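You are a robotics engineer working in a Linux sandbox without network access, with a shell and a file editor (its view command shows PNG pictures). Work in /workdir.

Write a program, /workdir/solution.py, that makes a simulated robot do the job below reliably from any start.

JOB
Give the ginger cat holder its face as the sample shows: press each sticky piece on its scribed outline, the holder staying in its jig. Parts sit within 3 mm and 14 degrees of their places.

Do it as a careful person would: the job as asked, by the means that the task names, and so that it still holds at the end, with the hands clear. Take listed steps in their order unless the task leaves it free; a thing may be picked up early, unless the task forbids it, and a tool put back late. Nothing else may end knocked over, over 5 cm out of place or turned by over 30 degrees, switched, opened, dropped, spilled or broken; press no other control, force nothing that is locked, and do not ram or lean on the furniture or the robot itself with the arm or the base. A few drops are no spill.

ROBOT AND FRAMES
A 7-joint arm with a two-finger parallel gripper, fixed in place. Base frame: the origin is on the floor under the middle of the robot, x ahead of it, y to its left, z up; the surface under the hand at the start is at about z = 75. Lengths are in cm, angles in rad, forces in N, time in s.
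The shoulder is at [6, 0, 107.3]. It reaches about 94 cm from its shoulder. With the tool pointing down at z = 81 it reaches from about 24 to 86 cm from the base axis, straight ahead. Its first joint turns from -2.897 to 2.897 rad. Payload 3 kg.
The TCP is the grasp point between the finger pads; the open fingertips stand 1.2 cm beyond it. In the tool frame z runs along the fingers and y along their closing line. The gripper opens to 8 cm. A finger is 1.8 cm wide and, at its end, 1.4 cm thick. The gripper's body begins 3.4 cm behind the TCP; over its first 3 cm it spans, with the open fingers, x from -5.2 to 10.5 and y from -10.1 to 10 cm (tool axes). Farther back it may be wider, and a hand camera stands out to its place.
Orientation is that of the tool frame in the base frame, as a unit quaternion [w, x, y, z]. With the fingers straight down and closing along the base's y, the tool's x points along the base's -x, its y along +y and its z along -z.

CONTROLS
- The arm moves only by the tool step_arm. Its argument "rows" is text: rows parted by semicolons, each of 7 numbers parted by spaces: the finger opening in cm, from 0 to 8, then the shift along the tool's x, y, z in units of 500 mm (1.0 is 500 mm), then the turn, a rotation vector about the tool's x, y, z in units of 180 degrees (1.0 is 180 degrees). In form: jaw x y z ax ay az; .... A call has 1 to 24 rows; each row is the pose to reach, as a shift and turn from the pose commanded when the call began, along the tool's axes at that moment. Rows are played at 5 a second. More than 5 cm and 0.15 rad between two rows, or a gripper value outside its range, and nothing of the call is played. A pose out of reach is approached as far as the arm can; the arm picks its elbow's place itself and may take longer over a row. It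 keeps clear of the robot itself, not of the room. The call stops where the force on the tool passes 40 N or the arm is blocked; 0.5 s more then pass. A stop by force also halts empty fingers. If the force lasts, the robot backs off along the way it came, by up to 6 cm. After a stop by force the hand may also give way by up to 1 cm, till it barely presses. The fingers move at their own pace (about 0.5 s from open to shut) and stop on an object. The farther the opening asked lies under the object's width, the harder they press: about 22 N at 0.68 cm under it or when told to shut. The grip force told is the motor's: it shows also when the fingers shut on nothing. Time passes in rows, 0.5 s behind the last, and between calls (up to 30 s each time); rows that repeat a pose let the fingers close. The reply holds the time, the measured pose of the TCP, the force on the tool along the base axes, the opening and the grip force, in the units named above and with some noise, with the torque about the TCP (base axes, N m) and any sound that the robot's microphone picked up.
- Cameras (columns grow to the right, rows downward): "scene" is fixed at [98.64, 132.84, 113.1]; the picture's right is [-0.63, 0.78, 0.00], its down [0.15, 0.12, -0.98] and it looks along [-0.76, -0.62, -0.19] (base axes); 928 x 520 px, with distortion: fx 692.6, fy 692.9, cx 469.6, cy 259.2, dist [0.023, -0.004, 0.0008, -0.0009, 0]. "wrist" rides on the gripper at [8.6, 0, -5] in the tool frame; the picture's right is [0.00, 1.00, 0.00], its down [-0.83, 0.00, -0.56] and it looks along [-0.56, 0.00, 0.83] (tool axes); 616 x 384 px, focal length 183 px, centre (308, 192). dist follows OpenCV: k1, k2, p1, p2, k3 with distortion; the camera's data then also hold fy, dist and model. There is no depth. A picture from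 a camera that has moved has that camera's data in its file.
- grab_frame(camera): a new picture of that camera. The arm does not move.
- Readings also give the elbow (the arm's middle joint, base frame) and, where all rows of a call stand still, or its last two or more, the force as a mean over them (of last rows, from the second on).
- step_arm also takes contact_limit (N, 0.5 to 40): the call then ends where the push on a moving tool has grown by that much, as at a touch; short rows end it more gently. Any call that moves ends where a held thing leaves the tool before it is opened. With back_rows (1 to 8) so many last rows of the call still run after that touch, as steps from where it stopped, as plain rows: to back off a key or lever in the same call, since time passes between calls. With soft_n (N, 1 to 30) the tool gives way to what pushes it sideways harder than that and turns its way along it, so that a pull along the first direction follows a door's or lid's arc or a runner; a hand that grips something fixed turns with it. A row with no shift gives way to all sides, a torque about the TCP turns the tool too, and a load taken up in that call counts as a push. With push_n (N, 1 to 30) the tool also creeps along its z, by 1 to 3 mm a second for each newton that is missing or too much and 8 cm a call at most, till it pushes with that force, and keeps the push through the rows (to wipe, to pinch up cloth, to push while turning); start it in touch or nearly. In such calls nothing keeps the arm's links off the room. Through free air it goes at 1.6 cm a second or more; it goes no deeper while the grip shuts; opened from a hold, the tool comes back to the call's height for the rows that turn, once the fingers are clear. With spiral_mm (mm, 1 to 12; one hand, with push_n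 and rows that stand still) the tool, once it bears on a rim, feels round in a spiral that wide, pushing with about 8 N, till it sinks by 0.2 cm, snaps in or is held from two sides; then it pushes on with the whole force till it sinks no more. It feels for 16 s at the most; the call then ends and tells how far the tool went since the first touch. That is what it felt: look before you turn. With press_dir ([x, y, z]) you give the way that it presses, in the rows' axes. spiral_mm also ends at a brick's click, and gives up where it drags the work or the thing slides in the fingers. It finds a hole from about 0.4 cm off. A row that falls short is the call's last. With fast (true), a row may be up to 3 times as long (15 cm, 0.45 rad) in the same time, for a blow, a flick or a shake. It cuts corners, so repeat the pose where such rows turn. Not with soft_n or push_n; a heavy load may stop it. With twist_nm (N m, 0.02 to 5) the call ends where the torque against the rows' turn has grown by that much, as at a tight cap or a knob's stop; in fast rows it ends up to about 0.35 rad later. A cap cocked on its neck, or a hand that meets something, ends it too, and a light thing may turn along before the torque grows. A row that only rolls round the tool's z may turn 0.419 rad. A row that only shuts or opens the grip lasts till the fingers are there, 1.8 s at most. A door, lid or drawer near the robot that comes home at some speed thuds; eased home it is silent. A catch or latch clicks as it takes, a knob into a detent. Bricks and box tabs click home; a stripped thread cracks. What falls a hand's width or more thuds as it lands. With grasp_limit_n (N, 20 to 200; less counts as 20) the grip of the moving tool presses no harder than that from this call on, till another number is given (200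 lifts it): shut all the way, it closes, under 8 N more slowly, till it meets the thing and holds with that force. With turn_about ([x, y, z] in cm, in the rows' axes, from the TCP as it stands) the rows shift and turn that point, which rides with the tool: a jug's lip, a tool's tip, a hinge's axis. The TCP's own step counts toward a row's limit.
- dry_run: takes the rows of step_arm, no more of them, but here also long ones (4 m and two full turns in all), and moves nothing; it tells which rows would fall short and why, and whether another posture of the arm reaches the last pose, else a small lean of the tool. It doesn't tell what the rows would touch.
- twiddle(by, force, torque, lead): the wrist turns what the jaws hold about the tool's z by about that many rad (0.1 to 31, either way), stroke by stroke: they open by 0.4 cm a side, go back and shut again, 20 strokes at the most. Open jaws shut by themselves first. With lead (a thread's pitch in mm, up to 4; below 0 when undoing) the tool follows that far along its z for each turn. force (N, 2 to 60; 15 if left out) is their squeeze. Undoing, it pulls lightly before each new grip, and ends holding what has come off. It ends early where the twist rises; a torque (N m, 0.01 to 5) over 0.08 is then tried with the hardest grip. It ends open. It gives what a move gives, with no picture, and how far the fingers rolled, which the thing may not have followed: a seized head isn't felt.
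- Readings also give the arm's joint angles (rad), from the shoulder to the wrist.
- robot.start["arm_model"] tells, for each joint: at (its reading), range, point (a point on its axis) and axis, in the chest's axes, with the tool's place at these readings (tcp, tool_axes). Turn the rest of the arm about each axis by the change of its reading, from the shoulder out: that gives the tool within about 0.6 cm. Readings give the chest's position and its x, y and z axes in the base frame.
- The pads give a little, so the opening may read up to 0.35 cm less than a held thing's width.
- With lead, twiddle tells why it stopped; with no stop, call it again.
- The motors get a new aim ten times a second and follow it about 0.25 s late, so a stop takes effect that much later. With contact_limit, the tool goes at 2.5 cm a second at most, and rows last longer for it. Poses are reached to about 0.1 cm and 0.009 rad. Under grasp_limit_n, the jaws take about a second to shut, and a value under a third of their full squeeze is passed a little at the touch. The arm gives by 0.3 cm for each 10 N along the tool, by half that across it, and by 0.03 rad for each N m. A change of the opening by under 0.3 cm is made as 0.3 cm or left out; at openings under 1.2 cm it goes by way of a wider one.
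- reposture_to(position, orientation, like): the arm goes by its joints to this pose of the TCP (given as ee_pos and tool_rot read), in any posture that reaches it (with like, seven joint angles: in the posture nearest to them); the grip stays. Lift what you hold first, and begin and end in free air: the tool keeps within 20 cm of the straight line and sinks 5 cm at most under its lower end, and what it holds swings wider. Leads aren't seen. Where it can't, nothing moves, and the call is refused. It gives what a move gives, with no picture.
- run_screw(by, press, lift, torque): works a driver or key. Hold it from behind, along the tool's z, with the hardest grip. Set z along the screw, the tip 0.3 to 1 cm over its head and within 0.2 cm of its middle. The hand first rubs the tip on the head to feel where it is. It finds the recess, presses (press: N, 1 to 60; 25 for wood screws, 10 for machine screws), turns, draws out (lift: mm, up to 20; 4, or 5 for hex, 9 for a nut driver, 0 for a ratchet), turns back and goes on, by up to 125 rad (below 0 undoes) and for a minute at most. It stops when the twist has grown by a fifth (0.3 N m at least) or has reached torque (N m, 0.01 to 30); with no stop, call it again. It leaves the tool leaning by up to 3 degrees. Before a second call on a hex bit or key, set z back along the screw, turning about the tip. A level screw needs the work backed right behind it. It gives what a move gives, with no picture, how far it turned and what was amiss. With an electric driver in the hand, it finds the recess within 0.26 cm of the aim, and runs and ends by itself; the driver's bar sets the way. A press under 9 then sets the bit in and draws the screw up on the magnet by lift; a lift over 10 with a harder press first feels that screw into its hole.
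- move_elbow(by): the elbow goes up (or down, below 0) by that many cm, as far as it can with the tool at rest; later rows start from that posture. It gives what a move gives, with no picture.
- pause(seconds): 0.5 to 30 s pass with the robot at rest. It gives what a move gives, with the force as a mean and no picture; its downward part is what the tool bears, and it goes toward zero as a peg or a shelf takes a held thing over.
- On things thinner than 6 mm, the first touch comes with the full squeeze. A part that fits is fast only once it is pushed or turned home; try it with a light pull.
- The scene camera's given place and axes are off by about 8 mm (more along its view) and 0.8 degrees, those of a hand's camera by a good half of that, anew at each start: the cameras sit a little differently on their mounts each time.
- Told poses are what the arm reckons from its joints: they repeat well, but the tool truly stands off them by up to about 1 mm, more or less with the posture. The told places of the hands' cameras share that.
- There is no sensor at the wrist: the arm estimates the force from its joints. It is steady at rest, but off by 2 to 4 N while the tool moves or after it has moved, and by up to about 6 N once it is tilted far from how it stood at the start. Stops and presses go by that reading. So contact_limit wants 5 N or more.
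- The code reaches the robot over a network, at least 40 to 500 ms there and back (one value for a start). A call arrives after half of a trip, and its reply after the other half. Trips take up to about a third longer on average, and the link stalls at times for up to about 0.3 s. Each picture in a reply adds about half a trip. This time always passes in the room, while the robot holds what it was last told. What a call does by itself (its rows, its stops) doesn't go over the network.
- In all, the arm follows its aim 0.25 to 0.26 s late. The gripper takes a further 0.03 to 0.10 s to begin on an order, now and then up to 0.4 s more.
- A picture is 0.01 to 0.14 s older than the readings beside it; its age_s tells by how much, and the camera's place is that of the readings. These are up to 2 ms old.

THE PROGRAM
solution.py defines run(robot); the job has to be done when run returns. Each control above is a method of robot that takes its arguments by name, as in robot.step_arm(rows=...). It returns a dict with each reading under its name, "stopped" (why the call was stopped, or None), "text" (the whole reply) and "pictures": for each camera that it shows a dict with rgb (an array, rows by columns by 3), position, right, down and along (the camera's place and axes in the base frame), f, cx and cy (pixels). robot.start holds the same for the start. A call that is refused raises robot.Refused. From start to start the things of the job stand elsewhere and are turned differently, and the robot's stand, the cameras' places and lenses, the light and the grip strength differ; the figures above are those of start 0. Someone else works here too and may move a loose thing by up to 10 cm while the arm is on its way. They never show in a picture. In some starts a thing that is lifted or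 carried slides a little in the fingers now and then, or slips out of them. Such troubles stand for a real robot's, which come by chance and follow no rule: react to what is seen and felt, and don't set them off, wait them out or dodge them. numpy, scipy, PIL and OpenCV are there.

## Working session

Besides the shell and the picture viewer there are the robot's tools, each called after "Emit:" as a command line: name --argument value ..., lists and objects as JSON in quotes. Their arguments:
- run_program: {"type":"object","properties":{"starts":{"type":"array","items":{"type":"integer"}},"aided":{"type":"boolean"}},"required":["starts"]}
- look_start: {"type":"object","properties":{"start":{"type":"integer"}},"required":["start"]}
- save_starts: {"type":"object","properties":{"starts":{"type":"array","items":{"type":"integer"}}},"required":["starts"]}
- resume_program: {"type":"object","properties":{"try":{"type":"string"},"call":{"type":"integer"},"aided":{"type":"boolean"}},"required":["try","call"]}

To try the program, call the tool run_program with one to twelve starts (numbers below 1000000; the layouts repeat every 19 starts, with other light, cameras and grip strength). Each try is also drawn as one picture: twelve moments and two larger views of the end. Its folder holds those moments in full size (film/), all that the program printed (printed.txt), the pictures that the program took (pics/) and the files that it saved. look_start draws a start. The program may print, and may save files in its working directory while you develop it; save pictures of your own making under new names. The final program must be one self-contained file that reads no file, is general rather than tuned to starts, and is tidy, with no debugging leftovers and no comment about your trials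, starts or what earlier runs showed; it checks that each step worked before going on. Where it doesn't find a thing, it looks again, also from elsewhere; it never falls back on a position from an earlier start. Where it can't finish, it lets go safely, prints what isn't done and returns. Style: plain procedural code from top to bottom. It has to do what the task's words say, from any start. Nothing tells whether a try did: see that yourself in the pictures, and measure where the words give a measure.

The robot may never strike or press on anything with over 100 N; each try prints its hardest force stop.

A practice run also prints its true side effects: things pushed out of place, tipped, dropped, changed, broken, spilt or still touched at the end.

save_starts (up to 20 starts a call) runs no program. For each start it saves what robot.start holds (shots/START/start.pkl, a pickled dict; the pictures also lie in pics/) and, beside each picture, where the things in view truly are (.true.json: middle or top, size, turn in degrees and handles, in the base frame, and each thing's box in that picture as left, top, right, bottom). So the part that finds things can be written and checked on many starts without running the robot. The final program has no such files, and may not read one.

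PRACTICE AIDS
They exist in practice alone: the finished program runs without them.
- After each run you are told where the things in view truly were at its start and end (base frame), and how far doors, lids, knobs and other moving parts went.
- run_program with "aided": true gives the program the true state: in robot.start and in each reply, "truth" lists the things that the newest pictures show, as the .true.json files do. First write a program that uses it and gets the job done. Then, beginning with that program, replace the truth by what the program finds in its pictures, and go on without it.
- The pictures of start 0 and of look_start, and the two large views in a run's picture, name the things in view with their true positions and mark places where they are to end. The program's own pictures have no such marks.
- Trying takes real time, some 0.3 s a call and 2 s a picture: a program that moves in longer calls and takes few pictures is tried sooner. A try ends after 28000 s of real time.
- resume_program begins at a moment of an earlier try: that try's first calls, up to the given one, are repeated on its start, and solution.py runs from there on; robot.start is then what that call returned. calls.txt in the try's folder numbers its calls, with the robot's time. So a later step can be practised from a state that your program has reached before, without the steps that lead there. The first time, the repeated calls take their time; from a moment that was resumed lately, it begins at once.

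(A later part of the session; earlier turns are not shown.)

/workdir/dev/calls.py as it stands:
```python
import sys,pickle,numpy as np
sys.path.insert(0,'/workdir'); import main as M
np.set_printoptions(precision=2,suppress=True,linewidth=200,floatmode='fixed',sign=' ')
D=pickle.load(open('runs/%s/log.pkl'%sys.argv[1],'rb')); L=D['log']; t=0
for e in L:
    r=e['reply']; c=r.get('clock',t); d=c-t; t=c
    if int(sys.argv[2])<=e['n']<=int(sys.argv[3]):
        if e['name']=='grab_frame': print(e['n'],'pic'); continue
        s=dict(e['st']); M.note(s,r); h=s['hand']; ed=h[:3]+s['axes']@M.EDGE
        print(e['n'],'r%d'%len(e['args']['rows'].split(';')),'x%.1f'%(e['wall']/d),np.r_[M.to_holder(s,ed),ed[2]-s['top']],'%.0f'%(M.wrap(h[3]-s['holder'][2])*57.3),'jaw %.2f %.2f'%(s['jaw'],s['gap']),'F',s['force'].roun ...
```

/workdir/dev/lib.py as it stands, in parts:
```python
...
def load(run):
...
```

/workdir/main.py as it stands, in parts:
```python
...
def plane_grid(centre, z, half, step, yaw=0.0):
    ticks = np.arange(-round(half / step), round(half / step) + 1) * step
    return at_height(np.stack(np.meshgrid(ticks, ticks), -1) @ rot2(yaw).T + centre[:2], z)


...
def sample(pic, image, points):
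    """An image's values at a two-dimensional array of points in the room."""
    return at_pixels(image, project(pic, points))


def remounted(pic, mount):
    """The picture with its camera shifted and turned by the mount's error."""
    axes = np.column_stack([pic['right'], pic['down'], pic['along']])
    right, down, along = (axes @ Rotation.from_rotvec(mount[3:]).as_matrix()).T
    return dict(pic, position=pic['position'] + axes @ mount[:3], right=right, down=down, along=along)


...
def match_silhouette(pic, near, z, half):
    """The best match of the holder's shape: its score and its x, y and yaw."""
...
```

Emit:
run_program --starts '[100,111,112,113,114,115,116,117,118,119,120,121]'

```text
start 100: the program ran to its end; ended at 315 s after 188 calls; force stops 0; side effects: none; picture: runs/025_start100/film.png
truly, at the start (base frame, cm): nose patch middle [23.5, 75.4, 76.6], turned -7.0 degrees; eye patch middle [19.9, 75.9, 76.6], turned -7.0 degrees; eye patch middle [27.0, 75.0, 76.6], turned -7.0 degrees; ear patch middle [21.1, 71.1, 76.6], turned -7.0 degrees; ear patch middle [25.9, 70.5, 76.6], turned -7.0 degrees; cream whisker middle [18.7, 65.7, 76.6], turned 83.0 degrees; cream whisker middle [22.2, 65.3, 76.6], turned 83.0 degrees; cream whisker middle [25.8, 64.9, 76.6], turned 83.0 degrees; cream whisker middle [29.4, 64.4, 76.6], turned 83.0 degrees; patch rest middle [24.6, 69.7, 75.7], turned -7.0 degrees; ginger cat holder middle [7.2, 65.9, 76.0], turned 0.0 degrees; steel jig plate middle [7.2, 66.0, 75.5], turned 0.0 degrees
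truly, at the end (base frame, cm): nose patch middle [7.3, 64.4, 76.4], turned 0.0 degrees; eye patch middle [5.4, 66.5, 76.4], turned -2.0 degrees; eye patch middle [9.0, 66.5, 76.4], turned -2.0 degrees; ear patch middle [3.4, 68.7, 76.4], turned 14.0 degrees; ear patch middle [11.2, 68.5, 76.4], turned -15.0 degrees; cream whisker middle [4.4, 63.0, 76.4], turned -166.0 degrees; cream whisker middle [4.3, 64.7, 76.4], turned 169.0 degrees; cream whisker middle [9.9, 63.0, 76.4], turned 166.0 degrees; cream whisker middle [10.3, 64.7, 76.4], turned 11.0 degrees; ginger cat holder middle [7.3, 65.8, 76.0], turned 0.0 degrees; steel jig plate middle [7.2, 66.0, 75.5], turned 0.0 degrees; leather patch middle [10.4, 78.7, 75.6], turned -165.0 degrees; leather patch middle [10.6, 78.7, 75.4], turned -164.0 degrees; leather patch middle [10.2, 78.8, 75.3], turned -166.0 degrees; leather patch middle [10.6, 78.7, 75.2], turned -163.0 degrees; sample middle [-6.2, 65.2, 79.9], turned 0.0 degrees
All nine pieces are pressed on their outlines.
wall 579 {'search_pieces': 1, 'measure_piece': 9, 'pick': 9, 'lay': 0, 'press': 9, 'track_holder': 0}
errors 0.28 0.18 0.28 0.09 0.11 0.13 0.11 0.54 0.19

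start 111: the program ran to its end; ended at 41 s after 24 calls; force stops 0; side effects: none; picture: runs/025_start111/film.png
truly, at the start (base frame, cm): nose patch middle [18.6, 75.3, 76.6], turned -2.0 degrees; eye patch middle [15.0, 75.5, 76.6], turned -2.0 degrees; eye patch middle [22.2, 75.2, 76.6], turned -2.0 degrees; ear patch middle [16.7, 70.8, 76.6], turned -2.0 degrees; ear patch middle [21.5, 70.6, 76.6], turned -2.0 degrees; cream whisker middle [14.7, 65.3, 76.6], turned 88.0 degrees; cream whisker middle [18.3, 65.2, 76.6], turned 88.0 degrees; cream whisker middle [21.9, 65.0, 76.6], turned 88.0 degrees; cream whisker middle [25.5, 64.9, 76.6], turned 88.0 degrees; sample middle [-11.2, 65.1, 79.9], turned 0.0 degrees
truly, at the end (base frame, cm): nose patch middle [18.6, 75.3, 76.6], turned -2.0 degrees; eye patch middle [15.0, 75.5, 76.6], turned -2.0 degrees; eye patch middle [22.2, 75.2, 76.6], turned -2.0 degrees; ear patch middle [16.7, 70.8, 76.6], turned -2.0 degrees; ear patch middle [21.5, 70.6, 76.6], turned -2.0 degrees; cream whisker middle [14.7, 65.3, 76.6], turned 88.0 degrees; cream whisker middle [18.3, 65.2, 76.6], turned 88.0 degrees; cream whisker middle [21.9, 65.0, 76.6], turned 88.0 degrees; cream whisker middle [25.5, 64.9, 76.6], turned 88.0 degrees; sample middle [-11.2, 65.1, 79.9], turned 0.0 degrees; ginger cat holder middle [2.2, 65.9, 76.0], turned 0.0 degrees; steel jig plate middle [2.2, 66.0, 75.5], turned 0.0 degrees; brown whisker middle [-20.5, 69.4, 75.6], turned 164.0 degrees; leather patch middle [5.4, 78.7, 75.6], turned -165.0 degrees; leather patch middle [5.5, 78.7, 75.4], turned -164.0 degrees; leather patch middle [5.1, 78.8, 75.3], turned -166.0 degrees
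Stopped: the ginger holder was not found
Not done: left ear, left eye, lower left whisker, upper left whisker, nose, right ear, right eye, lower right whisker, upper right whisker
wall 62 {'search_pieces': 0, 'measure_piece': 0, 'pick': 0, 'lay': 0, 'press': 0, 'track_holder': 0}
errors

start 112: the program ran to its end; ended at 561 s after 316 calls; force stops 0; side effects: none; picture: runs/025_start112/film.png
truly, at the start (base frame, cm): nose patch middle [33.7, 64.4, 76.6], turned -4.0 degrees; eye patch middle [30.1, 64.7, 76.6], turned -4.0 degrees; eye patch middle [37.3, 64.2, 76.6], turned -4.0 degrees; ear patch middle [31.6, 59.9, 76.6], turned -4.0 degrees; ear patch middle [36.4, 59.6, 76.6], turned -4.0 degrees; cream whisker middle [29.4, 54.5, 76.6], turned 86.0 degrees; cream whisker middle [33.0, 54.3, 76.6], turned 86.0 degrees; cream whisker middle [36.6, 54.0, 76.6], turned 86.0 degrees; cream whisker middle [40.2, 53.8, 76.6], turned 86.0 degrees; sample middle [4.0, 53.3, 79.9], turned 0.0 degrees; rivet press ram middle [-20.0, 69.0, 89.5], slid to -0.0 (shut 0.0, open 2.6); brown whisker middle [-5.5, 59.4, 75.6], turned 164.0 degrees; rivet press lever middle [-23.4, 72.8, 103.9], turned to -0.0 degrees (shut 0.0, open 55.0); brown whisker middle [-10.4, 58.8, 75.6], turned 28.0 degrees; brown cat holder middle [-8.0, 59.4, 75.3], turned -174.0 degrees; brown whisker middle [-5.7, 61.3, 75.6], turned 28.0 degrees
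truly, at the end (base frame, cm): nose patch middle [17.2, 54.6, 76.4], turned 1.0 degrees; eye patch middle [15.5, 56.5, 76.4], turned 2.0 degrees; eye patch middle [28.7, 58.9, 75.7], turned -21.0 degrees; ear patch middle [13.2, 58.6, 76.4], turned 15.0 degrees; ear patch middle [21.0, 58.8, 76.4], turned -13.0 degrees; cream whisker middle [14.4, 53.1, 76.4], turned -165.0 degrees; cream whisker middle [14.3, 54.7, 76.4], turned 173.0 degrees; cream whisker middle [20.0, 53.1, 76.4], turned 167.0 degrees; cream whisker middle [20.2, 54.8, 76.4], turned 12.0 degrees; sample middle [4.0, 53.3, 79.9], turned 0.0 degrees; ginger cat holder middle [17.2, 55.9, 76.0], turned 1.0 degrees; steel jig plate middle [17.2, 56.0, 75.5], turned 0.0 degrees; pattern sheet middle [5.4, 68.8, 75.0], its own corners [[5.1, 75.2, 75.2], [-0.7, 70.6, 75.0], [5.8, 62.3, 75.0], [11.6, 66.9, 75.0]], 100% lying open; memo pad middle [4.4, 68.8, 75.4], turned -134.0 degrees; leather patch middle [20.4, 68.7, 75.6], turned -165.0 degrees; leather patch middle [20.5, 68.7, 75.4], turned -164.0 degrees
truly, parts that move: rivet press ram slides from 0 (shut) to 26 (open) mm: -0 at the start, -0 to -0 on the way, -0 at the end; rivet press lever turns from 0 (shut) to 55 (open) degrees: -0 at the start, -0 to -0 on the way, -0 at the end
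STOP 50 stopped in row 3: the held thing left the tool; the commande
Not done: right eye
wall 986 {'search_pieces': 30, 'measure_piece': 9, 'pick': 9, 'lay': 1, 'press': 8, 'track_holder': 0}
errors 0.18 0.19 0.16 0.33 0.22 0.32 0.03 0.14

start 113: the program ran to its end; ended at 327 s after 190 calls; force stops 0; side effects: none; picture: runs/025_start113/film.png
truly, at the start (base frame, cm): nose patch middle [22.6, 70.6, 76.6], turned 6.0 degrees; eye patch middle [19.0, 70.2, 76.6], turned 6.0 degrees; eye patch middle [26.1, 71.0, 76.6], turned 6.0 degrees; ear patch middle [21.3, 65.8, 76.6], turned 6.0 degrees; ear patch middle [26.1, 66.4, 76.6], turned 6.0 degrees; cream whisker middle [20.1, 60.1, 76.6], turned 96.0 degrees; cream whisker middle [23.7, 60.5, 76.6], turned 96.0 degrees; cream whisker middle [27.3, 60.9, 76.6], turned 96.0 degrees; cream whisker middle [30.8, 61.3, 76.6], turned 96.0 degrees; ginger cat holder middle [7.2, 60.9, 76.0], turned 0.0 degrees; sample middle [-6.2, 60.1, 79.9], turned 0.0 degrees; steel jig plate middle [7.2, 61.0, 75.5], turned 0.0 degrees; patch rest middle [25.0, 65.3, 75.7], turned 6.0 degrees
truly, at the end (base frame, cm): nose patch middle [7.2, 59.5, 76.4], turned -1.0 degrees; eye patch middle [5.5, 61.5, 76.4], turned 0.0 degrees; eye patch middle [9.1, 61.6, 76.4], turned 0.0 degrees; ear patch middle [11.2, 63.6, 76.4], turned -15.0 degrees; ear patch middle [3.3, 63.7, 76.4], turned 14.0 degrees; cream whisker middle [4.3, 58.1, 76.4], turned -167.0 degrees; cream whisker middle [4.2, 59.9, 76.4], turned 172.0 degrees; cream whisker middle [10.0, 58.0, 76.4], turned 166.0 degrees; cream whisker middle [10.1, 59.6, 76.4], turned 12.0 degrees; ginger cat holder middle [7.2, 60.9, 76.0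], turned 0.0 degrees; steel jig plate middle [7.2, 61.0, 75.5], turned 0.0 degrees; leather patch middle [10.4, 73.7, 75.6], turned -165.0 degrees; leather patch middle [10.5, 73.7, 75.4], turned -164.0 degrees; leather patch middle [10.1, 73.8, 75.3], turned -166.0 degrees; leather patch middle [10.5, 73.7, 75.2], turned -163.0 degrees; sample middle [-6.2, 60.1, 79.9], turned 0.0 degrees
All nine pieces are pressed on their outlines.
wall 552 {'search_pieces': 1, 'measure_piece': 9, 'pick': 9, 'lay': 0, 'press': 9, 'track_holder': 0}
errors 0.42 0.30 0.18 0.50 0.13 0.46 0.29 0.20 0.32

start 114: the program ran to its end; ended at 324 s after 191 calls; force stops 0; side effects: none; picture: runs/025_start114/film.png
truly, at the start (base frame, cm): nose patch middle [23.0, 70.0, 76.6], turned -5.0 degrees; eye patch middle [19.4, 70.3, 76.6], turned -5.0 degrees; eye patch middle [26.6, 69.7, 76.6], turned -5.0 degrees; ear patch middle [20.8, 65.6, 76.6], turned -5.0 degrees; ear patch middle [25.6, 65.2, 76.6], turned -5.0 degrees; cream whisker middle [18.5, 60.2, 76.6], turned 85.0 degrees; cream whisker middle [22.1, 59.9, 76.6], turned 85.0 degrees; cream whisker middle [25.7, 59.6, 76.6], turned 85.0 degrees; cream whisker middle [29.3, 59.2, 76.6], turned 85.0 degrees
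truly, at the end (base frame, cm): nose patch middle [7.1, 59.5, 76.4], turned 0.0 degrees; eye patch middle [8.9, 61.6, 76.4], turned -1.0 degrees; eye patch middle [5.4, 61.6, 76.4], turned 0.0 degrees; ear patch middle [3.3, 63.7, 76.4], turned 13.0 degrees; ear patch middle [11.2, 63.7, 76.4], turned -14.0 degrees; cream whisker middle [4.3, 58.1, 76.4], turned -166.0 degrees; cream whisker middle [4.1, 59.8, 76.4], turned 172.0 degrees; cream whisker middle [9.9, 58.0, 76.4], turned 166.0 degrees; cream whisker middle [10.0, 59.7, 76.4], turned 12.0 degrees; ginger cat holder middle [7.1, 60.8, 76.0], turned 0.0 degrees; steel jig plate middle [7.2, 61.0, 75.5], turned 0.0 degrees; leather patch middle [10.4, 73.7, 75.6], turned -165.0 degrees; leather patch middle [10.6, 73.7, 75.4], turned -164.0 degrees; leather patch middle [10.2, 73.8, 75.3], turned -166.0 degrees; leather patch middle [10.6, 73.7, 75.2], turned -163.0 degrees; sample middle [-6.2, 60.2, 79.9], turned 0.0 degrees
All nine pieces are pressed on their outlines.
wall 458 {'search_pieces': 1, 'measure_piece': 9, 'pick': 9, 'lay': 0, 'press': 9, 'track_holder': 0}
errors 0.55 0.33 0.34 0.39 0.32 0.53 0.27 0.23 0.33

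start 115: the program ran to its end; ended at 305 s after 187 calls; force stops 0; side effects: none; picture: runs/025_start115/film.png
truly, at the start (base frame, cm): nose patch middle [18.4, 74.1, 76.6], turned 3.0 degrees; eye patch middle [14.8, 74.0, 76.6], turned 3.0 degrees; eye patch middle [21.9, 74.4, 76.6], turned 3.0 degrees; ear patch middle [16.8, 69.5, 76.6], turned 3.0 degrees; ear patch middle [21.6, 69.8, 76.6], turned 3.0 degrees; cream whisker middle [15.4, 63.8, 76.6], turned 93.0 degrees; cream whisker middle [19.0, 64.0, 76.6], turned 93.0 degrees; cream whisker middle [22.6, 64.2, 76.6], turned 93.0 degrees; cream whisker middle [26.1, 64.4, 76.6], turned 93.0 degrees
truly, at the end (base frame, cm): nose patch middle [2.3, 64.5, 76.4], turned 0.0 degrees; eye patch middle [0.4, 66.6, 76.4], turned -2.0 degrees; eye patch middle [4.1, 66.5, 76.4], turned -1.0 degrees; ear patch middle [-1.7, 68.6, 76.4], turned 15.0 degrees; ear patch middle [6.2, 68.6, 76.4], turned -14.0 degrees; cream whisker middle [-0.5, 63.0, 76.4], turned -166.0 degrees; cream whisker middle [-0.7, 64.6, 76.4], turned 166.0 degrees; cream whisker middle [5.0, 62.9, 76.4], turned 166.0 degrees; cream whisker middle [5.2, 64.7, 76.4], turned 10.0 degrees; ginger cat holder middle [2.2, 65.8, 76.0], turned 0.0 degrees; steel jig plate middle [2.2, 66.0, 75.5], turned 0.0 degrees; leather patch middle [5.4, 78.7, 75.6], turned -165.0 degrees; leather patch middle [5.6, 78.7, 75.4], turned -164.0 degrees; leather patch middle [5.2, 78.8, 75.3], turned -166.0 degrees; leather patch middle [5.2, 78.7, 75.1], turned -165.0 degrees; sample middle [-11.2, 65.2, 79.9], turned 0.0 degrees
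All nine pieces are pressed on their outlines.
wall 593 {'search_pieces': 1, 'measure_piece': 9, 'pick': 9, 'lay': 0, 'press': 9, 'track_holder': 0}
errors 0.46 0.27 0.25 0.30 0.18 0.45 0.20 0.18 0.23

start 116: the program ran to its end; ended at 991 s after 700 calls; force stops 1, the hardest at 40 N; side effects: none; picture: runs/025_start116/film.png
truly, at the start (base frame, cm): nose patch middle [18.6, 74.6, 76.6], turned -5.0 degrees; eye patch middle [15.0, 75.0, 76.6], turned -5.0 degrees; eye patch middle [22.2, 74.3, 76.6], turned -5.0 degrees; ear patch middle [16.4, 70.2, 76.6], turned -5.0 degrees; ear patch middle [21.1, 69.8, 76.6], turned -5.0 degrees; cream whisker middle [14.1, 64.8, 76.6], turned 85.0 degrees; cream whisker middle [17.7, 64.5, 76.6], turned 85.0 degrees; cream whisker middle [21.3, 64.2, 76.6], turned 85.0 degrees; cream whisker middle [24.8, 63.8, 76.6], turned 85.0 degrees
truly, at the end (base frame, cm): nose patch middle [2.2, 64.6, 76.4], turned 0.0 degrees; eye patch middle [22.0, 75.3, 76.2], turned -166.0 degrees; eye patch middle [0.4, 66.6, 76.4], turned 2.0 degrees; ear patch middle [16.2, 71.7, 75.7], turned 7.0 degrees; ear patch middle [20.1, 70.8, 76.0], turned -1.0 degrees; cream whisker middle [-0.6, 63.1, 76.4], turned -166.0 degrees; cream whisker middle [-0.8, 64.8, 76.4], turned 171.0 degrees; cream whisker middle [21.0, 64.6, 76.6], turned 84.0 degrees; cream whisker middle [24.6, 64.2, 76.6], turned 84.0 degrees; patch rest middle [19.7, 69.3, 75.7], turned -6.0 degrees; leather patch middle [5.5, 78.7, 75.4], turned -164.0 degrees; leather patch middle [5.4, 78.7, 75.6], turned -165.0 degrees; leather patch middle [5.5, 78.7, 75.2], turned -163.0 degrees; leather patch middle [5.1, 78.8, 75.3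], turned -166.0 degrees; ginger cat holder middle [2.2, 65.9, 76.0], turned 0.0 degrees; steel jig plate middle [2.2, 66.0, 75.5], turned 0.0 degrees
STOP 68 stopped in row 3: the held thing left the tool; the commande
STOP 187 stopped in row 2: the held thing left the tool; the commande
STOP 197 stopped in row 2: the held thing left the tool; the commande
STOP 266 stopped in row 2: the held thing left the tool; the commande
STOP 276 stopped in row 2: the held thing left the tool; the commande
STOP 286 stopped in row 2: the held thing left the tool; the commande
STOP 313 stopped in row 2: the force on the tool passed its limit at 
STOP 409 stopped in row 13: the held thing left the tool; the command
DEV too many calls
wall 1117 {'search_pieces': 91, 'measure_piece': 32, 'pick': 26, 'lay': 6, 'press': 4, 'track_holder': 0}
errors 0.14 0.05 0.09 0.10

start 117: the program ran to its end; ended at 388 s after 195 calls; force stops 0; side effects: none; picture: runs/025_start117/film.png
truly, at the start (base frame, cm): nose patch middle [17.7, 64.7, 76.6], turned 0.0 degrees; eye patch middle [14.1, 64.8, 76.6], turned 0.0 degrees; eye patch middle [21.3, 64.8, 76.6], turned 0.0 degrees; ear patch middle [16.0, 60.2, 76.6], turned 0.0 degrees; ear patch middle [20.8, 60.2, 76.6], turned 0.0 degrees; cream whisker middle [14.2, 54.6, 76.6], turned 90.0 degrees; cream whisker middle [17.8, 54.6, 76.6], turned 90.0 degrees; cream whisker middle [21.4, 54.6, 76.6], turned 90.0 degrees; cream whisker middle [25.0, 54.6, 76.6], turned 90.0 degrees; patch rest middle [19.6, 59.2, 75.7], turned 0.0 degrees
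truly, at the end (base frame, cm): nose patch middle [2.0, 54.6, 76.4], turned 1.0 degrees; eye patch middle [3.9, 56.7, 76.4], turned 0.0 degrees; eye patch middle [0.3, 56.6, 76.4], turned 0.0 degrees; ear patch middle [-1.9, 58.8, 76.4], turned 14.0 degrees; ear patch middle [6.0, 58.8, 76.4], turned -14.0 degrees; cream whisker middle [-0.8, 53.1, 76.4], turned -166.0 degrees; cream whisker middle [-1.0, 54.8, 76.4], turned 172.0 degrees; cream whisker middle [4.9, 53.2, 76.4], turned 166.0 degrees; cream whisker middle [5.1, 54.8, 76.4], turned 14.0 degrees; ginger cat holder middle [2.1, 56.0, 76.0], turned 0.0 degrees; steel jig plate middle [2.2, 56.0, 75.5], turned 0.0 degrees; leather patch middle [5.4, 68.7, 75.6], turned -165.0 degrees; leather patch middle [5.5, 68.7, 75.4], turned -164.0 degrees; leather patch middle [5.1, 68.8, 75.3], turned -166.0 degrees; leather patch middle [5.5, 68.7, 75.2], turned -163.0 degrees; sample middle [-11.2, 55.1, 79.9], turned 0.0 degrees
All nine pieces are pressed on their outlines.
wall 498 {'search_pieces': 1, 'measure_piece': 9, 'pick': 9, 'lay': 0, 'press': 9, 'track_holder': 0}
errors 0.27 0.10 0.46 0.35 0.31 0.37 0.31 0.32 0.26

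start 118: the program ran to its end; ended at 307 s after 191 calls; force stops 0; side effects: none; picture: runs/025_start118/film.png
truly, at the start (base frame, cm): nose patch middle [17.6, 65.2, 76.6], turned -2.0 degrees; eye patch middle [14.0, 65.4, 76.6], turned -2.0 degrees; eye patch middle [21.2, 65.1, 76.6], turned -2.0 degrees; ear patch middle [15.7, 60.7, 76.6], turned -2.0 degrees; ear patch middle [20.5, 60.5, 76.6], turned -2.0 degrees; cream whisker middle [13.7, 55.2, 76.6], turned 88.0 degrees; cream whisker middle [17.3, 55.0, 76.6], turned 88.0 degrees; cream whisker middle [20.9, 54.9, 76.6], turned 88.0 degrees; cream whisker middle [24.5, 54.8, 76.6], turned 88.0 degrees; sample middle [-11.2, 55.2, 79.9], turned 0.0 degrees; ginger cat holder middle [2.2, 55.9, 76.0], turned 0.0 degrees; steel jig plate middle [2.2, 56.0, 75.5], turned 0.0 degrees; brown whisker middle [-20.4, 59.4, 75.6], turned 164.0 degrees; brown whisker middle [-20.6, 61.3, 75.6], turned 28.0 degrees; brown nose middle [-23.0, 60.1, 75.5], turned -174.0 degrees; brown cat holder middle [-23.0, 59.4, 75.3], turned -174.0 degrees
truly, at the end (base frame, cm): nose patch middle [2.2, 54.4, 76.4], turned 0.0 degrees; eye patch middle [0.3, 56.5, 76.4], turned -1.0 degrees; eye patch middle [3.9, 56.5, 76.4], turned -1.0 degrees; ear patch middle [6.1, 58.6, 76.4], turned -15.0 degrees; ear patch middle [-1.9, 58.7, 76.4], turned 14.0 degrees; cream whisker middle [-0.6, 53.0, 76.4], turned -166.0 degrees; cream whisker middle [-0.8, 54.8, 76.4], turned 171.0 degrees; cream whisker middle [4.9, 53.0, 76.4], turned 166.0 degrees; cream whisker middle [5.1, 54.8, 76.4], turned 12.0 degrees; ginger cat holder middle [2.1, 55.9, 76.0], turned 0.0 degrees; steel jig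 plate middle [2.2, 56.0, 75.5], turned 0.0 degrees; leather patch middle [5.4, 68.7, 75.6], turned -165.0 degrees; leather patch middle [5.6, 68.7, 75.4], turned -164.0 degrees; leather patch middle [5.2, 68.8, 75.3], turned -166.0 degrees; leather patch middle [5.6, 68.7, 75.2], turned -163.0 degrees; sample middle [-11.2, 55.2, 79.9], turned 0.0 degrees
All nine pieces are pressed on their outlines.
wall 566 {'search_pieces': 1, 'measure_piece': 9, 'pick': 9, 'lay': 0, 'press': 9, 'track_holder': 0}
errors 0.38 0.21 0.25 0.25 0.16 0.26 0.14 0.23 0.17

start 119: the program ran to its end; ended at 369 s after 205 calls; force stops 0; side effects: none; picture: runs/025_start119/film.png
truly, at the start (base frame, cm): nose patch middle [23.4, 75.4, 76.6], turned -7.0 degrees; eye patch middle [19.9, 75.9, 76.6], turned -7.0 degrees; eye patch middle [27.0, 75.0, 76.6], turned -7.0 degrees; ear patch middle [21.1, 71.1, 76.6], turned -7.0 degrees; ear patch middle [25.9, 70.5, 76.6], turned -7.0 degrees; cream whisker middle [18.6, 65.7, 76.6], turned 83.0 degrees; cream whisker middle [22.2, 65.3, 76.6], turned 83.0 degrees; cream whisker middle [25.8, 64.9, 76.6], turned 83.0 degrees; cream whisker middle [29.4, 64.5, 76.6], turned 83.0 degrees; sample middle [-6.2, 65.1, 79.9], turned 0.0 degrees; ginger cat holder middle [7.2, 65.9, 76.0], turned 0.0 degrees; steel jig plate middle [7.2, 66.0, 75.5], turned 0.0 degrees; brown whisker middle [-15.5, 69.4, 75.6], turned 164.0 degrees; patch rest middle [24.5, 69.7, 75.7], turned -7.0 degrees; leather patch middle [10.4, 78.7, 75.6], turned -165.0 degrees; leather patch middle [10.5, 78.7, 75.4], turned -164.0 degrees
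truly, at the end (base frame, cm): nose patch middle [7.2, 64.4, 76.4], turned -1.0 degrees; eye patch middle [5.3, 66.6, 76.4], turned -2.0 degrees; eye patch middle [9.0, 66.5, 76.4], turned -2.0 degrees; ear patch middle [11.1, 68.6, 76.4], turned -14.0 degrees; ear patch middle [3.3, 68.7, 76.4], turned 14.0 degrees; cream whisker middle [4.3, 63.0, 76.4], turned -166.0 degrees; cream whisker middle [4.2, 64.8, 76.4], turned 171.0 degrees; cream whisker middle [9.9, 63.1, 76.4], turned 166.0 degrees; cream whisker middle [10.1, 64.7, 76.4], turned 8.0 degrees; ginger cat holder middle [7.2, 65.9, 76.0], turned 0.0 degrees; steel jig plate middle [7.2, 66.0, 75.5], turned 0.0 degrees; leather patch middle [10.4, 78.7, 75.6], turned -165.0 degrees; leather patch middle [10.5, 78.7, 75.4], turned -164.0 degrees; leather patch middle [10.1, 78.8, 75.3], turned -166.0 degrees; leather patch middle [10.5, 78.7, 75.2], turned -163.0 degrees; sample middle [-6.2, 65.1, 79.9], turned 0.0 degrees
All nine pieces are pressed on their outlines.
wall 525 {'search_pieces': 3, 'measure_piece': 9, 'pick': 9, 'lay': 0, 'press': 10, 'track_holder': 0}
errors 0.44 0.17 0.21 0.30 0.10 0.26 0.19 0.22 0.18

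start 120: the program ran to its end; ended at 292 s after 188 calls; force stops 0; side effects: none; picture: runs/025_start120/film.png
truly, at the start (base frame, cm): nose patch middle [23.1, 68.4, 76.6], turned 4.0 degrees; eye patch middle [19.5, 68.3, 76.6], turned 4.0 degrees; eye patch middle [26.6, 68.8, 76.6], turned 4.0 degrees; ear patch middle [21.6, 63.8, 76.6], turned 4.0 degrees; ear patch middle [26.4, 64.1, 76.6], turned 4.0 degrees; cream whisker middle [20.2, 58.1, 76.6], turned 94.0 degrees; cream whisker middle [23.8, 58.3, 76.6], turned 94.0 degrees; cream whisker middle [27.4, 58.6, 76.6], turned 94.0 degrees; cream whisker middle [31.0, 58.9, 76.6], turned 94.0 degrees; rivet press lever middle [-33.4, 77.8, 103.9], turned to -0.0 degrees (shut 0.0, open 55.0); rivet press ram middle [-30.0, 74.0, 89.5], slid to -0.0 (shut 0.0, open 2.6); sample middle [-6.2, 60.2, 79.9], turned 0.0 degrees; brown cat holder middle [-18.0, 64.4, 75.3], turned -174.0 degrees; memo pad middle [-5.6, 73.8, 75.4], turned -134.0 degrees; nylon mallet middle [-41.3, 69.3, 77.0], turned 89.0 degrees; ginger cat holder middle [7.2, 60.9, 76.0], turned 0.0 degrees
truly, at the end (base frame, cm): nose patch middle [7.2, 59.5, 76.4], turned -1.0 degrees; eye patch middle [5.5, 61.6, 76.4], turned -1.0 degrees; eye patch middle [9.1, 61.6, 76.4], turned -4.0 degrees; ear patch middle [3.4, 63.7, 76.4], turned 14.0 degrees; ear patch middle [11.3, 63.6, 76.4], turned -14.0 degrees; cream whisker middle [4.5, 58.1, 76.4], turned -166.0 degrees; cream whisker middle [4.2, 59.7, 76.4], turned 167.0 degrees; cream whisker middle [10.0, 58.1, 76.4], turned 166.0 degrees; cream whisker middle [10.3, 59.8, 76.4], turned 8.0 degrees; ginger cat holder middle [7.3, 60.9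, 76.0], turned 0.0 degrees; steel jig plate middle [7.2, 61.0, 75.5], turned 0.0 degrees; leather patch middle [10.4, 73.7, 75.6], turned -165.0 degrees; leather patch middle [10.6, 73.7, 75.4], turned -164.0 degrees; leather patch middle [10.2, 73.8, 75.3], turned -166.0 degrees; leather patch middle [10.6, 73.7, 75.2], turned -163.0 degrees; sample middle [-6.2, 60.2, 79.9], turned 0.0 degrees
truly, parts that move: rivet press lever turns from 0 (shut) to 55 (open) degrees: -0 at the start, -0 to -0 on the way, -0 at the end; rivet press ram slides from 0 (shut) to 26 (open) mm: -0 at the start, -0 to -0 on the way, -0 at the end
All nine pieces are pressed on their outlines.
wall 551 {'search_pieces': 1, 'measure_piece': 9, 'pick': 9, 'lay': 0, 'press': 9, 'track_holder': 0}
errors 0.23 0.25 0.26 0.16 0.19 0.34 0.42 0.15 0.44

start 121: the program ran to its end; ended at 293 s after 191 calls; force stops 0; side effects: none; picture: runs/025_start121/film.png
truly, at the start (base frame, cm): nose patch middle [63.3, 44.0, 76.6], turned -53.0 degrees; eye patch middle [61.2, 46.9, 76.6], turned -53.0 degrees; eye patch middle [65.5, 41.1, 76.6], turned -53.0 degrees; ear patch middle [58.6, 42.7, 76.6], turned -53.0 degrees; ear patch middle [61.5, 38.8, 76.6], turned -53.0 degrees; cream whisker middle [53.1, 40.8, 76.6], turned 37.0 degrees; cream whisker middle [55.2, 37.9, 76.6], turned 37.0 degrees; cream whisker middle [57.4, 35.0, 76.6], turned 37.0 degrees; cream whisker middle [59.5, 32.1, 76.6], turned 37.0 degrees
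truly, at the end (base frame, cm): nose patch middle [43.6, 47.5, 76.4], turned -43.0 degrees; eye patch middle [43.8, 50.3, 76.4], turned -43.0 degrees; eye patch middle [46.4, 47.7, 76.4], turned -42.0 degrees; ear patch middle [49.3, 47.8, 76.4], turned -59.0 degrees; ear patch middle [43.8, 53.4, 76.4], turned -31.0 degrees; cream whisker middle [40.5, 48.5, 76.4], turned 150.0 degrees; cream whisker middle [41.7, 49.9, 76.4], turned 127.0 degrees; cream whisker middle [44.6, 44.6, 76.4], turned 122.0 degrees; cream whisker middle [45.9, 45.7, 76.4], turned -32.0 degrees; ginger cat holder middle [44.6, 48.6, 76.0], turned -44.0 degrees; steel jig plate middle [44.7, 48.6, 75.5], turned -45.0 degrees; leather patch middle [55.9, 55.4, 75.6], turned 150.0 degrees; leather patch middle [56.0, 55.3, 75.4], turned 151.0 degrees; leather patch middle [55.8, 55.6, 75.3], turned 149.0 degrees; leather patch middle [56.0, 55.3, 75.2], turned 152.0 degrees; sample middle [34.6, 57.5, 79.9], turned -45.0 degrees
All nine pieces are pressed on their outlines.
wall 550 {'search_pieces': 1, 'measure_piece': 9, 'pick': 9, 'lay': 0, 'press': 9, 'track_holder': 0}
errors 0.51 0.11 0.27 0.09 0.09 0.08 0.21 0.07 0.15
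```

```bash
cd /workdir; python - <<'E'
import pickle,numpy as np,glob
import main as M
np.set_printoptions(precision=2,suppress=True,linewidth=200,floatmode='fixed',sign=' ')
D=pickle.load(open('runs/025_start111/log.pkl','rb')); L=D['log']
for e in L[:12]:
    r=e['reply']
    if e['name']=='grab_frame':
        if 'wrist' in r['pictures']: print(e['n'],'wrist',M.match_silhouette(r['pictures']['wrist'],np.array([1.2,64.8]),76.2,24))
        else: print(e['n'],'scene')
    else: print(e['n'],e['name'],r['ee_pos'],r['joint angles'],[l for l in r['text'].split('\n') if 'reach' in l])
E
cat runs/025_start111/calls.txt | head -12; ls runs/025_start111/pics | head -20; python -c "
import pickle
D=pickle.load(open('/workdir/runs/025_start112/log.pkl','rb')); L=D['log']
print([ (e['n'],e['name']) for e in L[:6]])"; cat runs/025_start112/calls.txt | head -5
```

```text
1 scene
2 step_arm [-20.92, 35.31, 106.87] [0.997, -0.709, 1.075, 2.367, 0.648, 1.239, 1.705] []
4 step_arm [-2.52, 52.7, 101.51] [-0.072, -1.333, 1.339, 2.084, 1.25, 1.653, -0.384] ["out of reach, approached as far as the arm can: row 11 (row 11: the arm would meet the robot's body; short by 1.2 cm and 0.07 rad)"]
5 wrist (np.float32(0.88028777), array([  2.00,  65.40,   0.00]))
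6 step_arm [-2.57, 52.68, 101.51] [-0.07, -1.335, 1.337, 2.086, 1.251, 1.653, -0.38] ["out of reach, approached as far as the arm can: row 1 (row 1: the arm would meet the robot's body; short by 2.5 cm and 0.122 rad)"]
7 wrist (np.float32(0.880109), array([  2.00,  65.40,   0.00]))
8 step_arm [-2.57, 52.68, 101.51] [-0.07, -1.335, 1.337, 2.086, 1.251, 1.653, -0.38] ["out of reach, approached as far as the arm can: row 1 (row 1: the arm would meet the robot's body; short by 3.4 cm and 0.035 rad)"]
9 wrist (np.float32(0.8854501), array([  2.00,  65.40,   0.00]))
10 step_arm [-2.57, 52.68, 101.51] [-0.07, -1.335, 1.337, 2.086, 1.251, 1.653, -0.38] ["out of reach, approached as far as the arm can: row 1 (row 1: the arm would meet the robot's body; short by 3.5 cm and 0.14 rad)"]
11 wrist (np.float32(0.88488585), array([  2.00,  65.40,   0.00]))
12 step_arm [-2.3, 53.31, 100.6] [-0.133, -1.517, 1.286, 2.07, 1.382, 1.789, -0.559] ["out of reach, approached as far as the arm can: row 2 (row 2: the arm would meet the robot's body; short by 1.0 cm and 0.122 rad)"]
13 wrist (np.float32(0.8915119), array([  2.00,  65.40,   0.00]))
1 0.2 s grab_frame
2 1.7 s step_arm
3 6.3 s step_arm
4 6.7 s grab_frame
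5 8.1 s step_arm
6 8.5 s grab_frame
7 9.7 s step_arm
8 10.1 s grab_frame
9 11.3 s step_arm
10 11.7 s grab_frame
11 13.4 s step_arm
12 13.8 s grab_frame
000_scene.json
000_scene.png
000_wrist.json
000_wrist.png
001_scene.json
001_scene.png
006_wrist.json
006_wrist.png
008_wrist.json
008_wrist.png
010_wrist.json
010_wrist.png
012_wrist.json
012_wrist.png
015_wrist.json
015_wrist.png
017_wrist.json
017_wrist.png
020_wrist.json
020_wrist.png
[(1, 'grab_frame'), (2, 'step_arm'), (3, 'reposture_to'), (4, 'grab_frame'), (5, 'step_arm'), (6, 'grab_frame')]
1 0.2 s grab_frame
2 1.8 s step_arm
3 4.9 s reposture_to
4 5.3 s grab_frame
5 8.7 s step_arm
```

```bash
cd /workdir; sed -n 1,14p runs/025_start112/trace.txt | cut -c1-230; echo; grep -v "next_piece\|mount_piece" runs/025_start116/trace.txt | grep -v "^ *[0-9]* *[0-9.]* search_pieces" | cut -c1-130 | head -90
```

```text
 14  22.6 calibrate True m[-0.12 -0.03  0.37 -0.38 -0.11  0.59] H[17.22 55.96 -0.2 ] top 76.20 dev 0.01
 20  34.9 calibrate True m[-0.11  0.01  0.32 -0.36 -0.13  0.45] H[17.23 55.96 -0.08] top 76.27 dev 0.01
 24  41.8 search_pieces (15 0) ear:[14.4  3.9 76.4] [19.1  3.6 76.4] nose:[16.5  8.6 76.4] eye:[20.1  8.3 76.5] [12.9  8.8 76.4] whisker:[12.2 -1.4 76.5] [15.8 -1.6 76.5] [19.4 -1.9 76.6] [23.  -2.1 76.6]
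 26  46.9 measure_piece left ear [14.36  3.85 76.47 -3.89]
 29  52.7 pick [ 0.   20.    0.34  0.13] gap 1.29
 36  63.7 piece_as_laid [-0.02 -0.01] 0 H[17.24 55.94 -0.09]
 40  74.3 press [-2.41 -0.84 20.7 ] 
 40  74.3 mount_piece left ear True lim 0.67
 44  82.4 measure_piece left eye [20.07  8.33 76.47 -5.17]
 44  82.4 next_piece 0:0.23
 48  89.4 pick [-15.     0.     0.92   0.01] gap 1.17
STOP 50 stopped in row 3: the held thing left the tool; the commanded pose is now the measured one
 50  92.2 lay LOST
 54  97.9 search_pieces (19 8) ear:[19.1  3.6 76.4] nose:[16.5  8.6 76.4] eye:[12.9  8.8 76.4] whisker:[12.2 -1.4 76.5] [15.8 -1.6 76.5] [19.4 -1.9 76.6] [23.  -2.1 76.6]

 14  18.1 calibrate True m[ 0.12  0.37  1.02  0.89  0.11 -0.05] H[ 2.3  65.9   0.01] top 76.20 dev 0.02
 20  27.0 calibrate True m[0.1  0.43 0.89 0.74 0.12 0.11] H[ 2.32 65.91 -0.12] top 76.42 dev 0.01
 26  37.6 measure_piece left ear [14.11  4.11 76.62 -5.2 ]
 31  45.0 pick None gap 2.40
 37  54.3 measure_piece left ear [14.05  5.15 75.62  8.32]
 37  54.3 plan_transfer None
 43  64.1 measure_piece left ear [14.06  5.13 75.73  8.16]
 43  64.1 plan_transfer None
 49  73.9 measure_piece left ear [14.09  5.16 75.74  7.85]
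 49  73.9 plan_transfer None
 59  87.6 measure_piece left ear [14.05  5.19 75.75  8.06]
 59  87.6 plan_transfer None
 65  98.1 measure_piece left ear [18.9   3.72 76.62 -5.31]
STOP 68 stopped in row 3: the held thing left the tool; the commanded pose is now the measured one
 70 105.8 pick None gap 2.40
172 230.3 measure_piece left eye [12.71  9.09 76.62 -4.85]
177 237.8 pick None gap 2.34
183 246.2 measure_piece left eye [12.68  9.22 76.62 -4.85]
183 246.2 plan_transfer (array([30.  ,  0.  ,  1.45,  0.  ]), 0, False)
186 251.5 pick [30.    0.    1.44  0.03] gap 1.22
STOP 187 stopped in row 2: the held thing left the tool; the commanded pose is now the measured one
187 252.4 lay LOST
193 262.1 measure_piece left eye [12.65  9.29 76.62 -4.85]
193 262.1 plan_transfer (array([30.  ,  0.  ,  1.45,  0.  ]), 0, False)
196 267.6 pick [30.    0.    1.49  0.04] gap 1.22
STOP 197 stopped in row 2: the held thing left the tool; the commanded pose is now the measured one
197 268.5 lay LOST
203 278.1 measure_piece left eye [12.68  9.26 76.62 -4.85]
203 278.1 plan_transfer (array([30.  ,  0.  ,  1.45,  0.  ]), 0, False)
208 285.8 pick None gap 2.34
218 301.0 measure_piece left eye [12.62  9.37 76.62 -4.87]
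218 301.0 plan_transfer (array([300.02,  20.  ,   0.35,   0.  ]), 0, False)
223 308.9 pick None gap 2.29
229 316.5 measure_piece left eye [12.54  9.31 76.62 -4.87]
229 316.5 plan_transfer (array([0. , 0. , 0.3, 0. ]), 0, False)
234 323.7 pick None gap 2.26
240 332.9 measure_piece left eye [12.59 10.22 75.62 -4.87]
240 332.9 plan_transfer None
246 342.1 measure_piece left eye [19.79  8.52 76.62 -4.87]
251 349.3 pick None gap 2.32
261 363.6 measure_piece left eye [19.68  8.43 76.62 -4.86]
261 363.6 plan_transfer (array([30. ,  0. ,  0.6,  0. ]), 0, False)
265 370.0 pick [30.    0.    0.62  0.02] gap 1.22
STOP 266 stopped in row 2: the held thing left the tool; the commanded pose is now the measured one
266 370.8 lay LOST
272 380.4 measure_piece left eye [19.61  8.53 76.62 -4.86]
272 380.4 plan_transfer (array([30. ,  0. ,  0.6,  0. ]), 0, False)
275 385.6 pick [30.    0.    0.65  0.  ] gap 1.22
STOP 276 stopped in row 2: the held thing left the tool; the commanded pose is now the measured one
276 386.4 lay LOST
282 395.9 measure_piece left eye [19.66  8.47 76.62 -4.86]
282 395.9 plan_transfer (array([30. ,  0. ,  0.6,  0. ]), 0, False)
285 401.1 pick [30.    0.    0.66  0.02] gap 1.22
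STOP 286 stopped in row 2: the held thing left the tool; the commanded pose is now the measured one
286 402.2 lay LOST
292 411.9 measure_piece left eye [19.68  8.46 76.62 -4.86]
292 411.9 plan_transfer (array([30. ,  0. ,  0.6,  0. ]), 0, False)
297 419.9 pick None gap 2.32
307 435.0 measure_piece left eye None
309 436.8 measure_piece left eye [12.49 10.19 75.83 -4.86]
309 436.8 plan_transfer (array([270.02,   0.  ,   0.3 ,   0.  ]), 0, True)
STOP 313 stopped in row 2: the force on the tool passed its limit at 40 N (the readings are from af
313 446.3 pick [270.02   0.     0.29   0.  ] gap 1.20
320 456.9 measure_piece left eye [19.61  8.59 76.62 -4.86]
320 456.9 plan_transfer (array([300.02,  20.  ,   0.35,   0.  ]), 0, False)
325 465.1 pick None gap 2.29
331 472.5 measure_piece left eye [20.29  7.24 75.77 -4.86]
331 472.5 plan_transfer (array([315.02,   0.  ,   1.45,   0.  ]), 0, False)
335 481.1 pick [315.02   0.     1.45   0.  ] gap 1.20
342 490.4 piece_as_laid [-0.01  0.01] 0 H[ 2.34 65.91 -0.14]
347 501.6 press [-1.    1.97 10.12] 
353 511.8 measure_piece lower left whisker [ 11.74  -1.01  76.62 -94.82]
358 519.0 pick None gap 1.41
364 525.3 measure_piece lower left whisker [ 11.71  -0.99  76.62 -94.8 ]
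364 525.3 plan_transfer (array([ 0.  ,  0.  , -1.05,  0.  ]), 3.141592653589793, False)
370 533.8 pick None gap 1.41
376 540.1 measure_piece lower left whisker [ 11.63  -0.98  76.62 -94.94]
376 540.1 plan_transfer (array([180.01,   0.  ,  -1.05,   0.  ]), 0, False)
382 552.5 pick None gap 1.41
389 563.0 measure_piece lower left whisker [ 11.63  -1.    76.62 -94.95]
389 563.0 plan_transfer (array([90.01,  0.  ,  0.6 ,  0.  ]), 0, False)
394 572.3 pick None gap 3.81
404 588.0 measure_piece lower left whisker [ 11.77   0.9   76.62 -95.41]
407 592.6 pick [ 0.    0.    0.86 -0.03] gap 0.32
STOP 409 stopped in row 13: the held thing left the tool; the commanded pose is now the measured on
409 596.7 lay LOST
415 603.8 measure_piece lower left whisker [  0.75  -1.83  76.42 -13.73]
415 603.8 plan_transfer (array([0.  , 0.  , 0.88, 0.  ]), 0, False)
422 615.6 pick [0.   0.   0.91 0.19] gap 0.34
429 624.0 piece_as_laid [0.02 0.03] -0 H[ 2.4  65.93  0.  ]
```

```bash
cd /workdir; sed -i "s/if e\['name'\]=='grab_frame': print(e\['n'\],'pic'); continue/if e['name']!='step_arm': print(e['n'],e['name'][:4]); continue/" dev/calls.py; python dev/calls.py 025_start116 15 32; python dev/calls.py 025_start116 64 70;  python - <<'E'
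import pickle,numpy as np,glob
np.set_printoptions(precision=2,suppress=True,linewidth=200,floatmode='fixed',sign=' ')
L=pickle.load(open('runs/025_start116/log.pkl','rb'))['log']
for n in (18,19,28): print(n,L[n-1]['reply']['ee_pos'],L[n-1]['reply']['force'],L[n-1]['reply']['stopped'],L[n-1]['args'].get('contact_limit'))
for r in sorted(glob.glob('runs/02[45]*/trace.txt')):
    T=[l for l in open(r) if 'calibrate' in l]
    if len(T)>1: print(r[5:-10],T[0].split('m[')[1].split(']')[0],T[1].split('top')[1].strip())
E
```

```text
15 r4 x0.5 [ 0.13  0.09  2.25] 0 jaw 8.00 8.00 F [ 0  0 -1] 
16 grab
17 r3 x0.4 [ 0.18  0.12  2.27] 0 jaw 0.00 0.00 F [ 0  0  0] 
18 r7 x0.6 [ 0.86 -0.07  0.34] 0 jaw 0.00 0.00 F [-4  2  0] 
19 r20 x1.0 [ 0.90  0.04  0.22] 0 jaw 0.00 0.00 F [-2 -1  1] STOP
20 r2 x0.6 [ 0.88 -0.04  1.95] 0 jaw 0.00 0.00 F [ 0  1 -1] 
21 r14 x0.7 [ 11.98   3.86   9.06] -90 jaw 8.00 8.00 F [-2 -1  0] 
22 grab
23 r3 x0.6 [ 17.98   3.81   9.00] -90 jaw 8.00 8.00 F [-2 -1  0] 
24 grab
25 r13 x0.6 [ 7.88  4.78  3.27] -5 jaw 2.39 2.40 F [ 0  2 -1] 
26 grab
27 r5 x0.6 [ 14.48   4.27   1.12] -5 jaw 2.39 2.40 F [-2 -1  2] 
28 r4 x0.6 [ 14.51   4.29   0.06] -5 jaw 2.39 2.40 F [ 1 -1  1] 
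29 r3 x0.9 [ 14.51   4.29   0.06] -5 jaw 1.09 1.10 F [ 1 -1  1] 
30 r3 x0.7 [ 14.52   4.29   0.06] -5 jaw 2.39 2.40 F [ 1 -1  1] 
31 r3 x1.2 [ 14.54   4.29   1.67] -5 jaw 2.39 2.40 F [-1 -1  0] 
32 r14 x0.7 [ 10.81   4.84   8.96] -90 jaw 8.00 8.00 F [-1  0 -2] 
64 r13 x0.6 [ 12.57   4.21   3.29] -4 jaw 2.39 2.40 F [-1 -1  2] 
65 grab
66 r5 x0.6 [ 19.34   3.96   1.09] -5 jaw 2.39 2.40 F [-1 -1  1] 
67 r4 x0.7 [ 19.31   3.87   0.12] -5 jaw 2.39 2.40 F [ 0 -2  1] 
68 r3 x1.0 [ 19.29   3.87   0.10] -5 jaw 1.09 1.10 F [ 1 -1  1] STOP
69 r3 x1.3 [ 19.29   3.87   0.10] -5 jaw 2.39 2.40 F [ 1 -1  1] 
70 r3 x0.7 [ 19.26   3.86   1.58] -5 jaw 2.39 2.40 F [-2  0  0] 
18 [2.25, 65.82, 77.76] [-3.7, 1.8, -0.2] None 6
19 [2.3, 65.92, 77.64] [-1.5, -1.1, 0.9] stopped in row 4: the force on the tool changed by as much as was asked; the commanded pose now lies on the row's line, as far along as the tool got 5
28 [16.42, 70.21, 77.93] [0.6, -1.0, 0.8] None 6
024_start100  0.28  0.28  0.25  0.21 -0.32 -0.13 76.26 dev 0.01
024_start101  0.05 -0.09  0.53 -0.13  0.52 -0.13 76.22 dev 0.02
024_start102 -0.24 -0.06 -0.05 -0.38 -0.18  0.32 76.29 dev 0.01
024_start103 -0.1  -0.29  0.34 -0.17  0.27 -0.19 76.24 dev 0.03
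024_start104 -0.16  0.04  1.42 -0.03  0.33 -0.48 76.27 dev 0.02
024_start105  0.23 -0.04  0.92 -0.49 -0.28  0.43 76.21 dev 0.01
024_start106 -0.26  0.06  0.94  0.78  0.42  0.27 76.25 dev 0.01
024_start107 -0.21 -0.19  0.61  0.19  0.13  0.04 76.24 dev 0.01
024_start108  0.27 -0.26 -0.76  0.32 -0.33 -0.41 76.22 dev 0.01
024_start109  0.24  0.21 -0.92 -0.01  0.37 -0.6  76.22 dev 0.01
024_start110 -0.37  0.32  0.31  0.03  0.05 -0.3  76.23 dev 0.01
025_start100  0.29  0.19  0.3  -0.02 -0.32 -0.3  76.25 dev 0.01
025_start111 -0.07 -0.09  0.01 -0.02 -0.01 -0.   99.39 dev 0.00
025_start112 -0.12 -0.03  0.37 -0.38 -0.11  0.59 76.27 dev 0.01
025_start113 -0.08  0.18 -0.57 -0.52  0.31 -0.29 76.26 dev 0.00
025_start114 -0.25  0.59 -0.61 -0.59  0.16 -0.04 76.23 dev 0.01
025_start115  0.31 -0.53  0.42 -0.29  0.08 -0.58 76.27 dev 0.01
025_start116  0.12  0.37  1.02  0.89  0.11 -0.05 76.42 dev 0.01
025_start117 -0.56 -0.53  0.21 -0.08 -0.29  0.13 76.25 dev 0.01
025_start118 -0.13 -0.03 -0.82 -0.44  0.24  0.37 76.22 dev 0.01
025_start119 -0.41  0.23 -0.38 -0.02  0.04 -0.24 76.24 dev 0.02
025_start120 -0.03 -0.14 -0.18  0.02  0.19 -0.31 76.25 dev 0.01
025_start121  0.51 -0.1   0.04  0.15 -0.23  0.38 76.21 dev 0.02
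```

```bash
cd /workdir; cat dev/show.py | head -30; python - <<'E'
import pickle,numpy as np,cv2
import main as M
D=pickle.load(open('runs/025_start112/log.pkl','rb')); L=D['log']
ims=[]
for n in (52,54):
    e=L[n-1]; pic=M.remounted(e['reply']['pictures']['wrist'],e['st']['mount'])
    g=M.plane_grid(np.array([28.7,58.9]),75.9,5,.025)
    ims.append(M.sample(pic,pic['rgb'],g)[::-1])
cv2.imwrite('/tmp/a.png',np.hstack(ims)[...,::-1])
E
```

```text
import sys,pickle,numpy as np,cv2
run=sys.argv[1]; L=pickle.load(open('runs/%s/log.pkl'%run,'rb'))['log']
np.set_printoptions(precision=2,suppress=True,linewidth=200)
if sys.argv[2]=='t':
    for e in L:
        if int(sys.argv[3])<=e['n']<=int(sys.argv[4]):
            r=e['reply']; a={k:v for k,v in e['args'].items() if k!='rows'}
            print(e['n'],e['name'],len(e['args'].get('rows','').split(';')),a,r.get('clock'),r.get('ee_pos'),r.get('force'),r.get('finger_gap'),r.get('grasp_force'),(r.get('stopped') or '')[:90], r['text'].split('\n')[0][:200] if len(sys.argv)>5 else '')
else:
    crop=eval(sys.argv[3]); sc=float(sys.argv[4]); cols=int(sys.argv[5]); ims=[]
    for n in map(int,sys.argv[6:]):
        e=[e for e in L if e['n']>=n and e['name']=='grab_frame'][0]
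        im=list(e['reply']['pictures'].values())[0]['rgb'][...,::-1]
        if crop: im=im[crop[1]:crop[3],crop[0]:crop[2]]
        im=cv2.resize(im,None,fx=sc,fy=sc,interpolation=cv2.INTER_CUBIC); cv2.putText(im,str(e['n']),(5,20),0,.7,(255,255,255),2); ims.append(im)
    while len(ims)%cols: ims.append(ims[0]*0)
    cv2.imwrite('/tmp/a.png',np.vstack([np.hstack(ims[k:k+cols]) for k in range(0,len(ims),cols)]))
```

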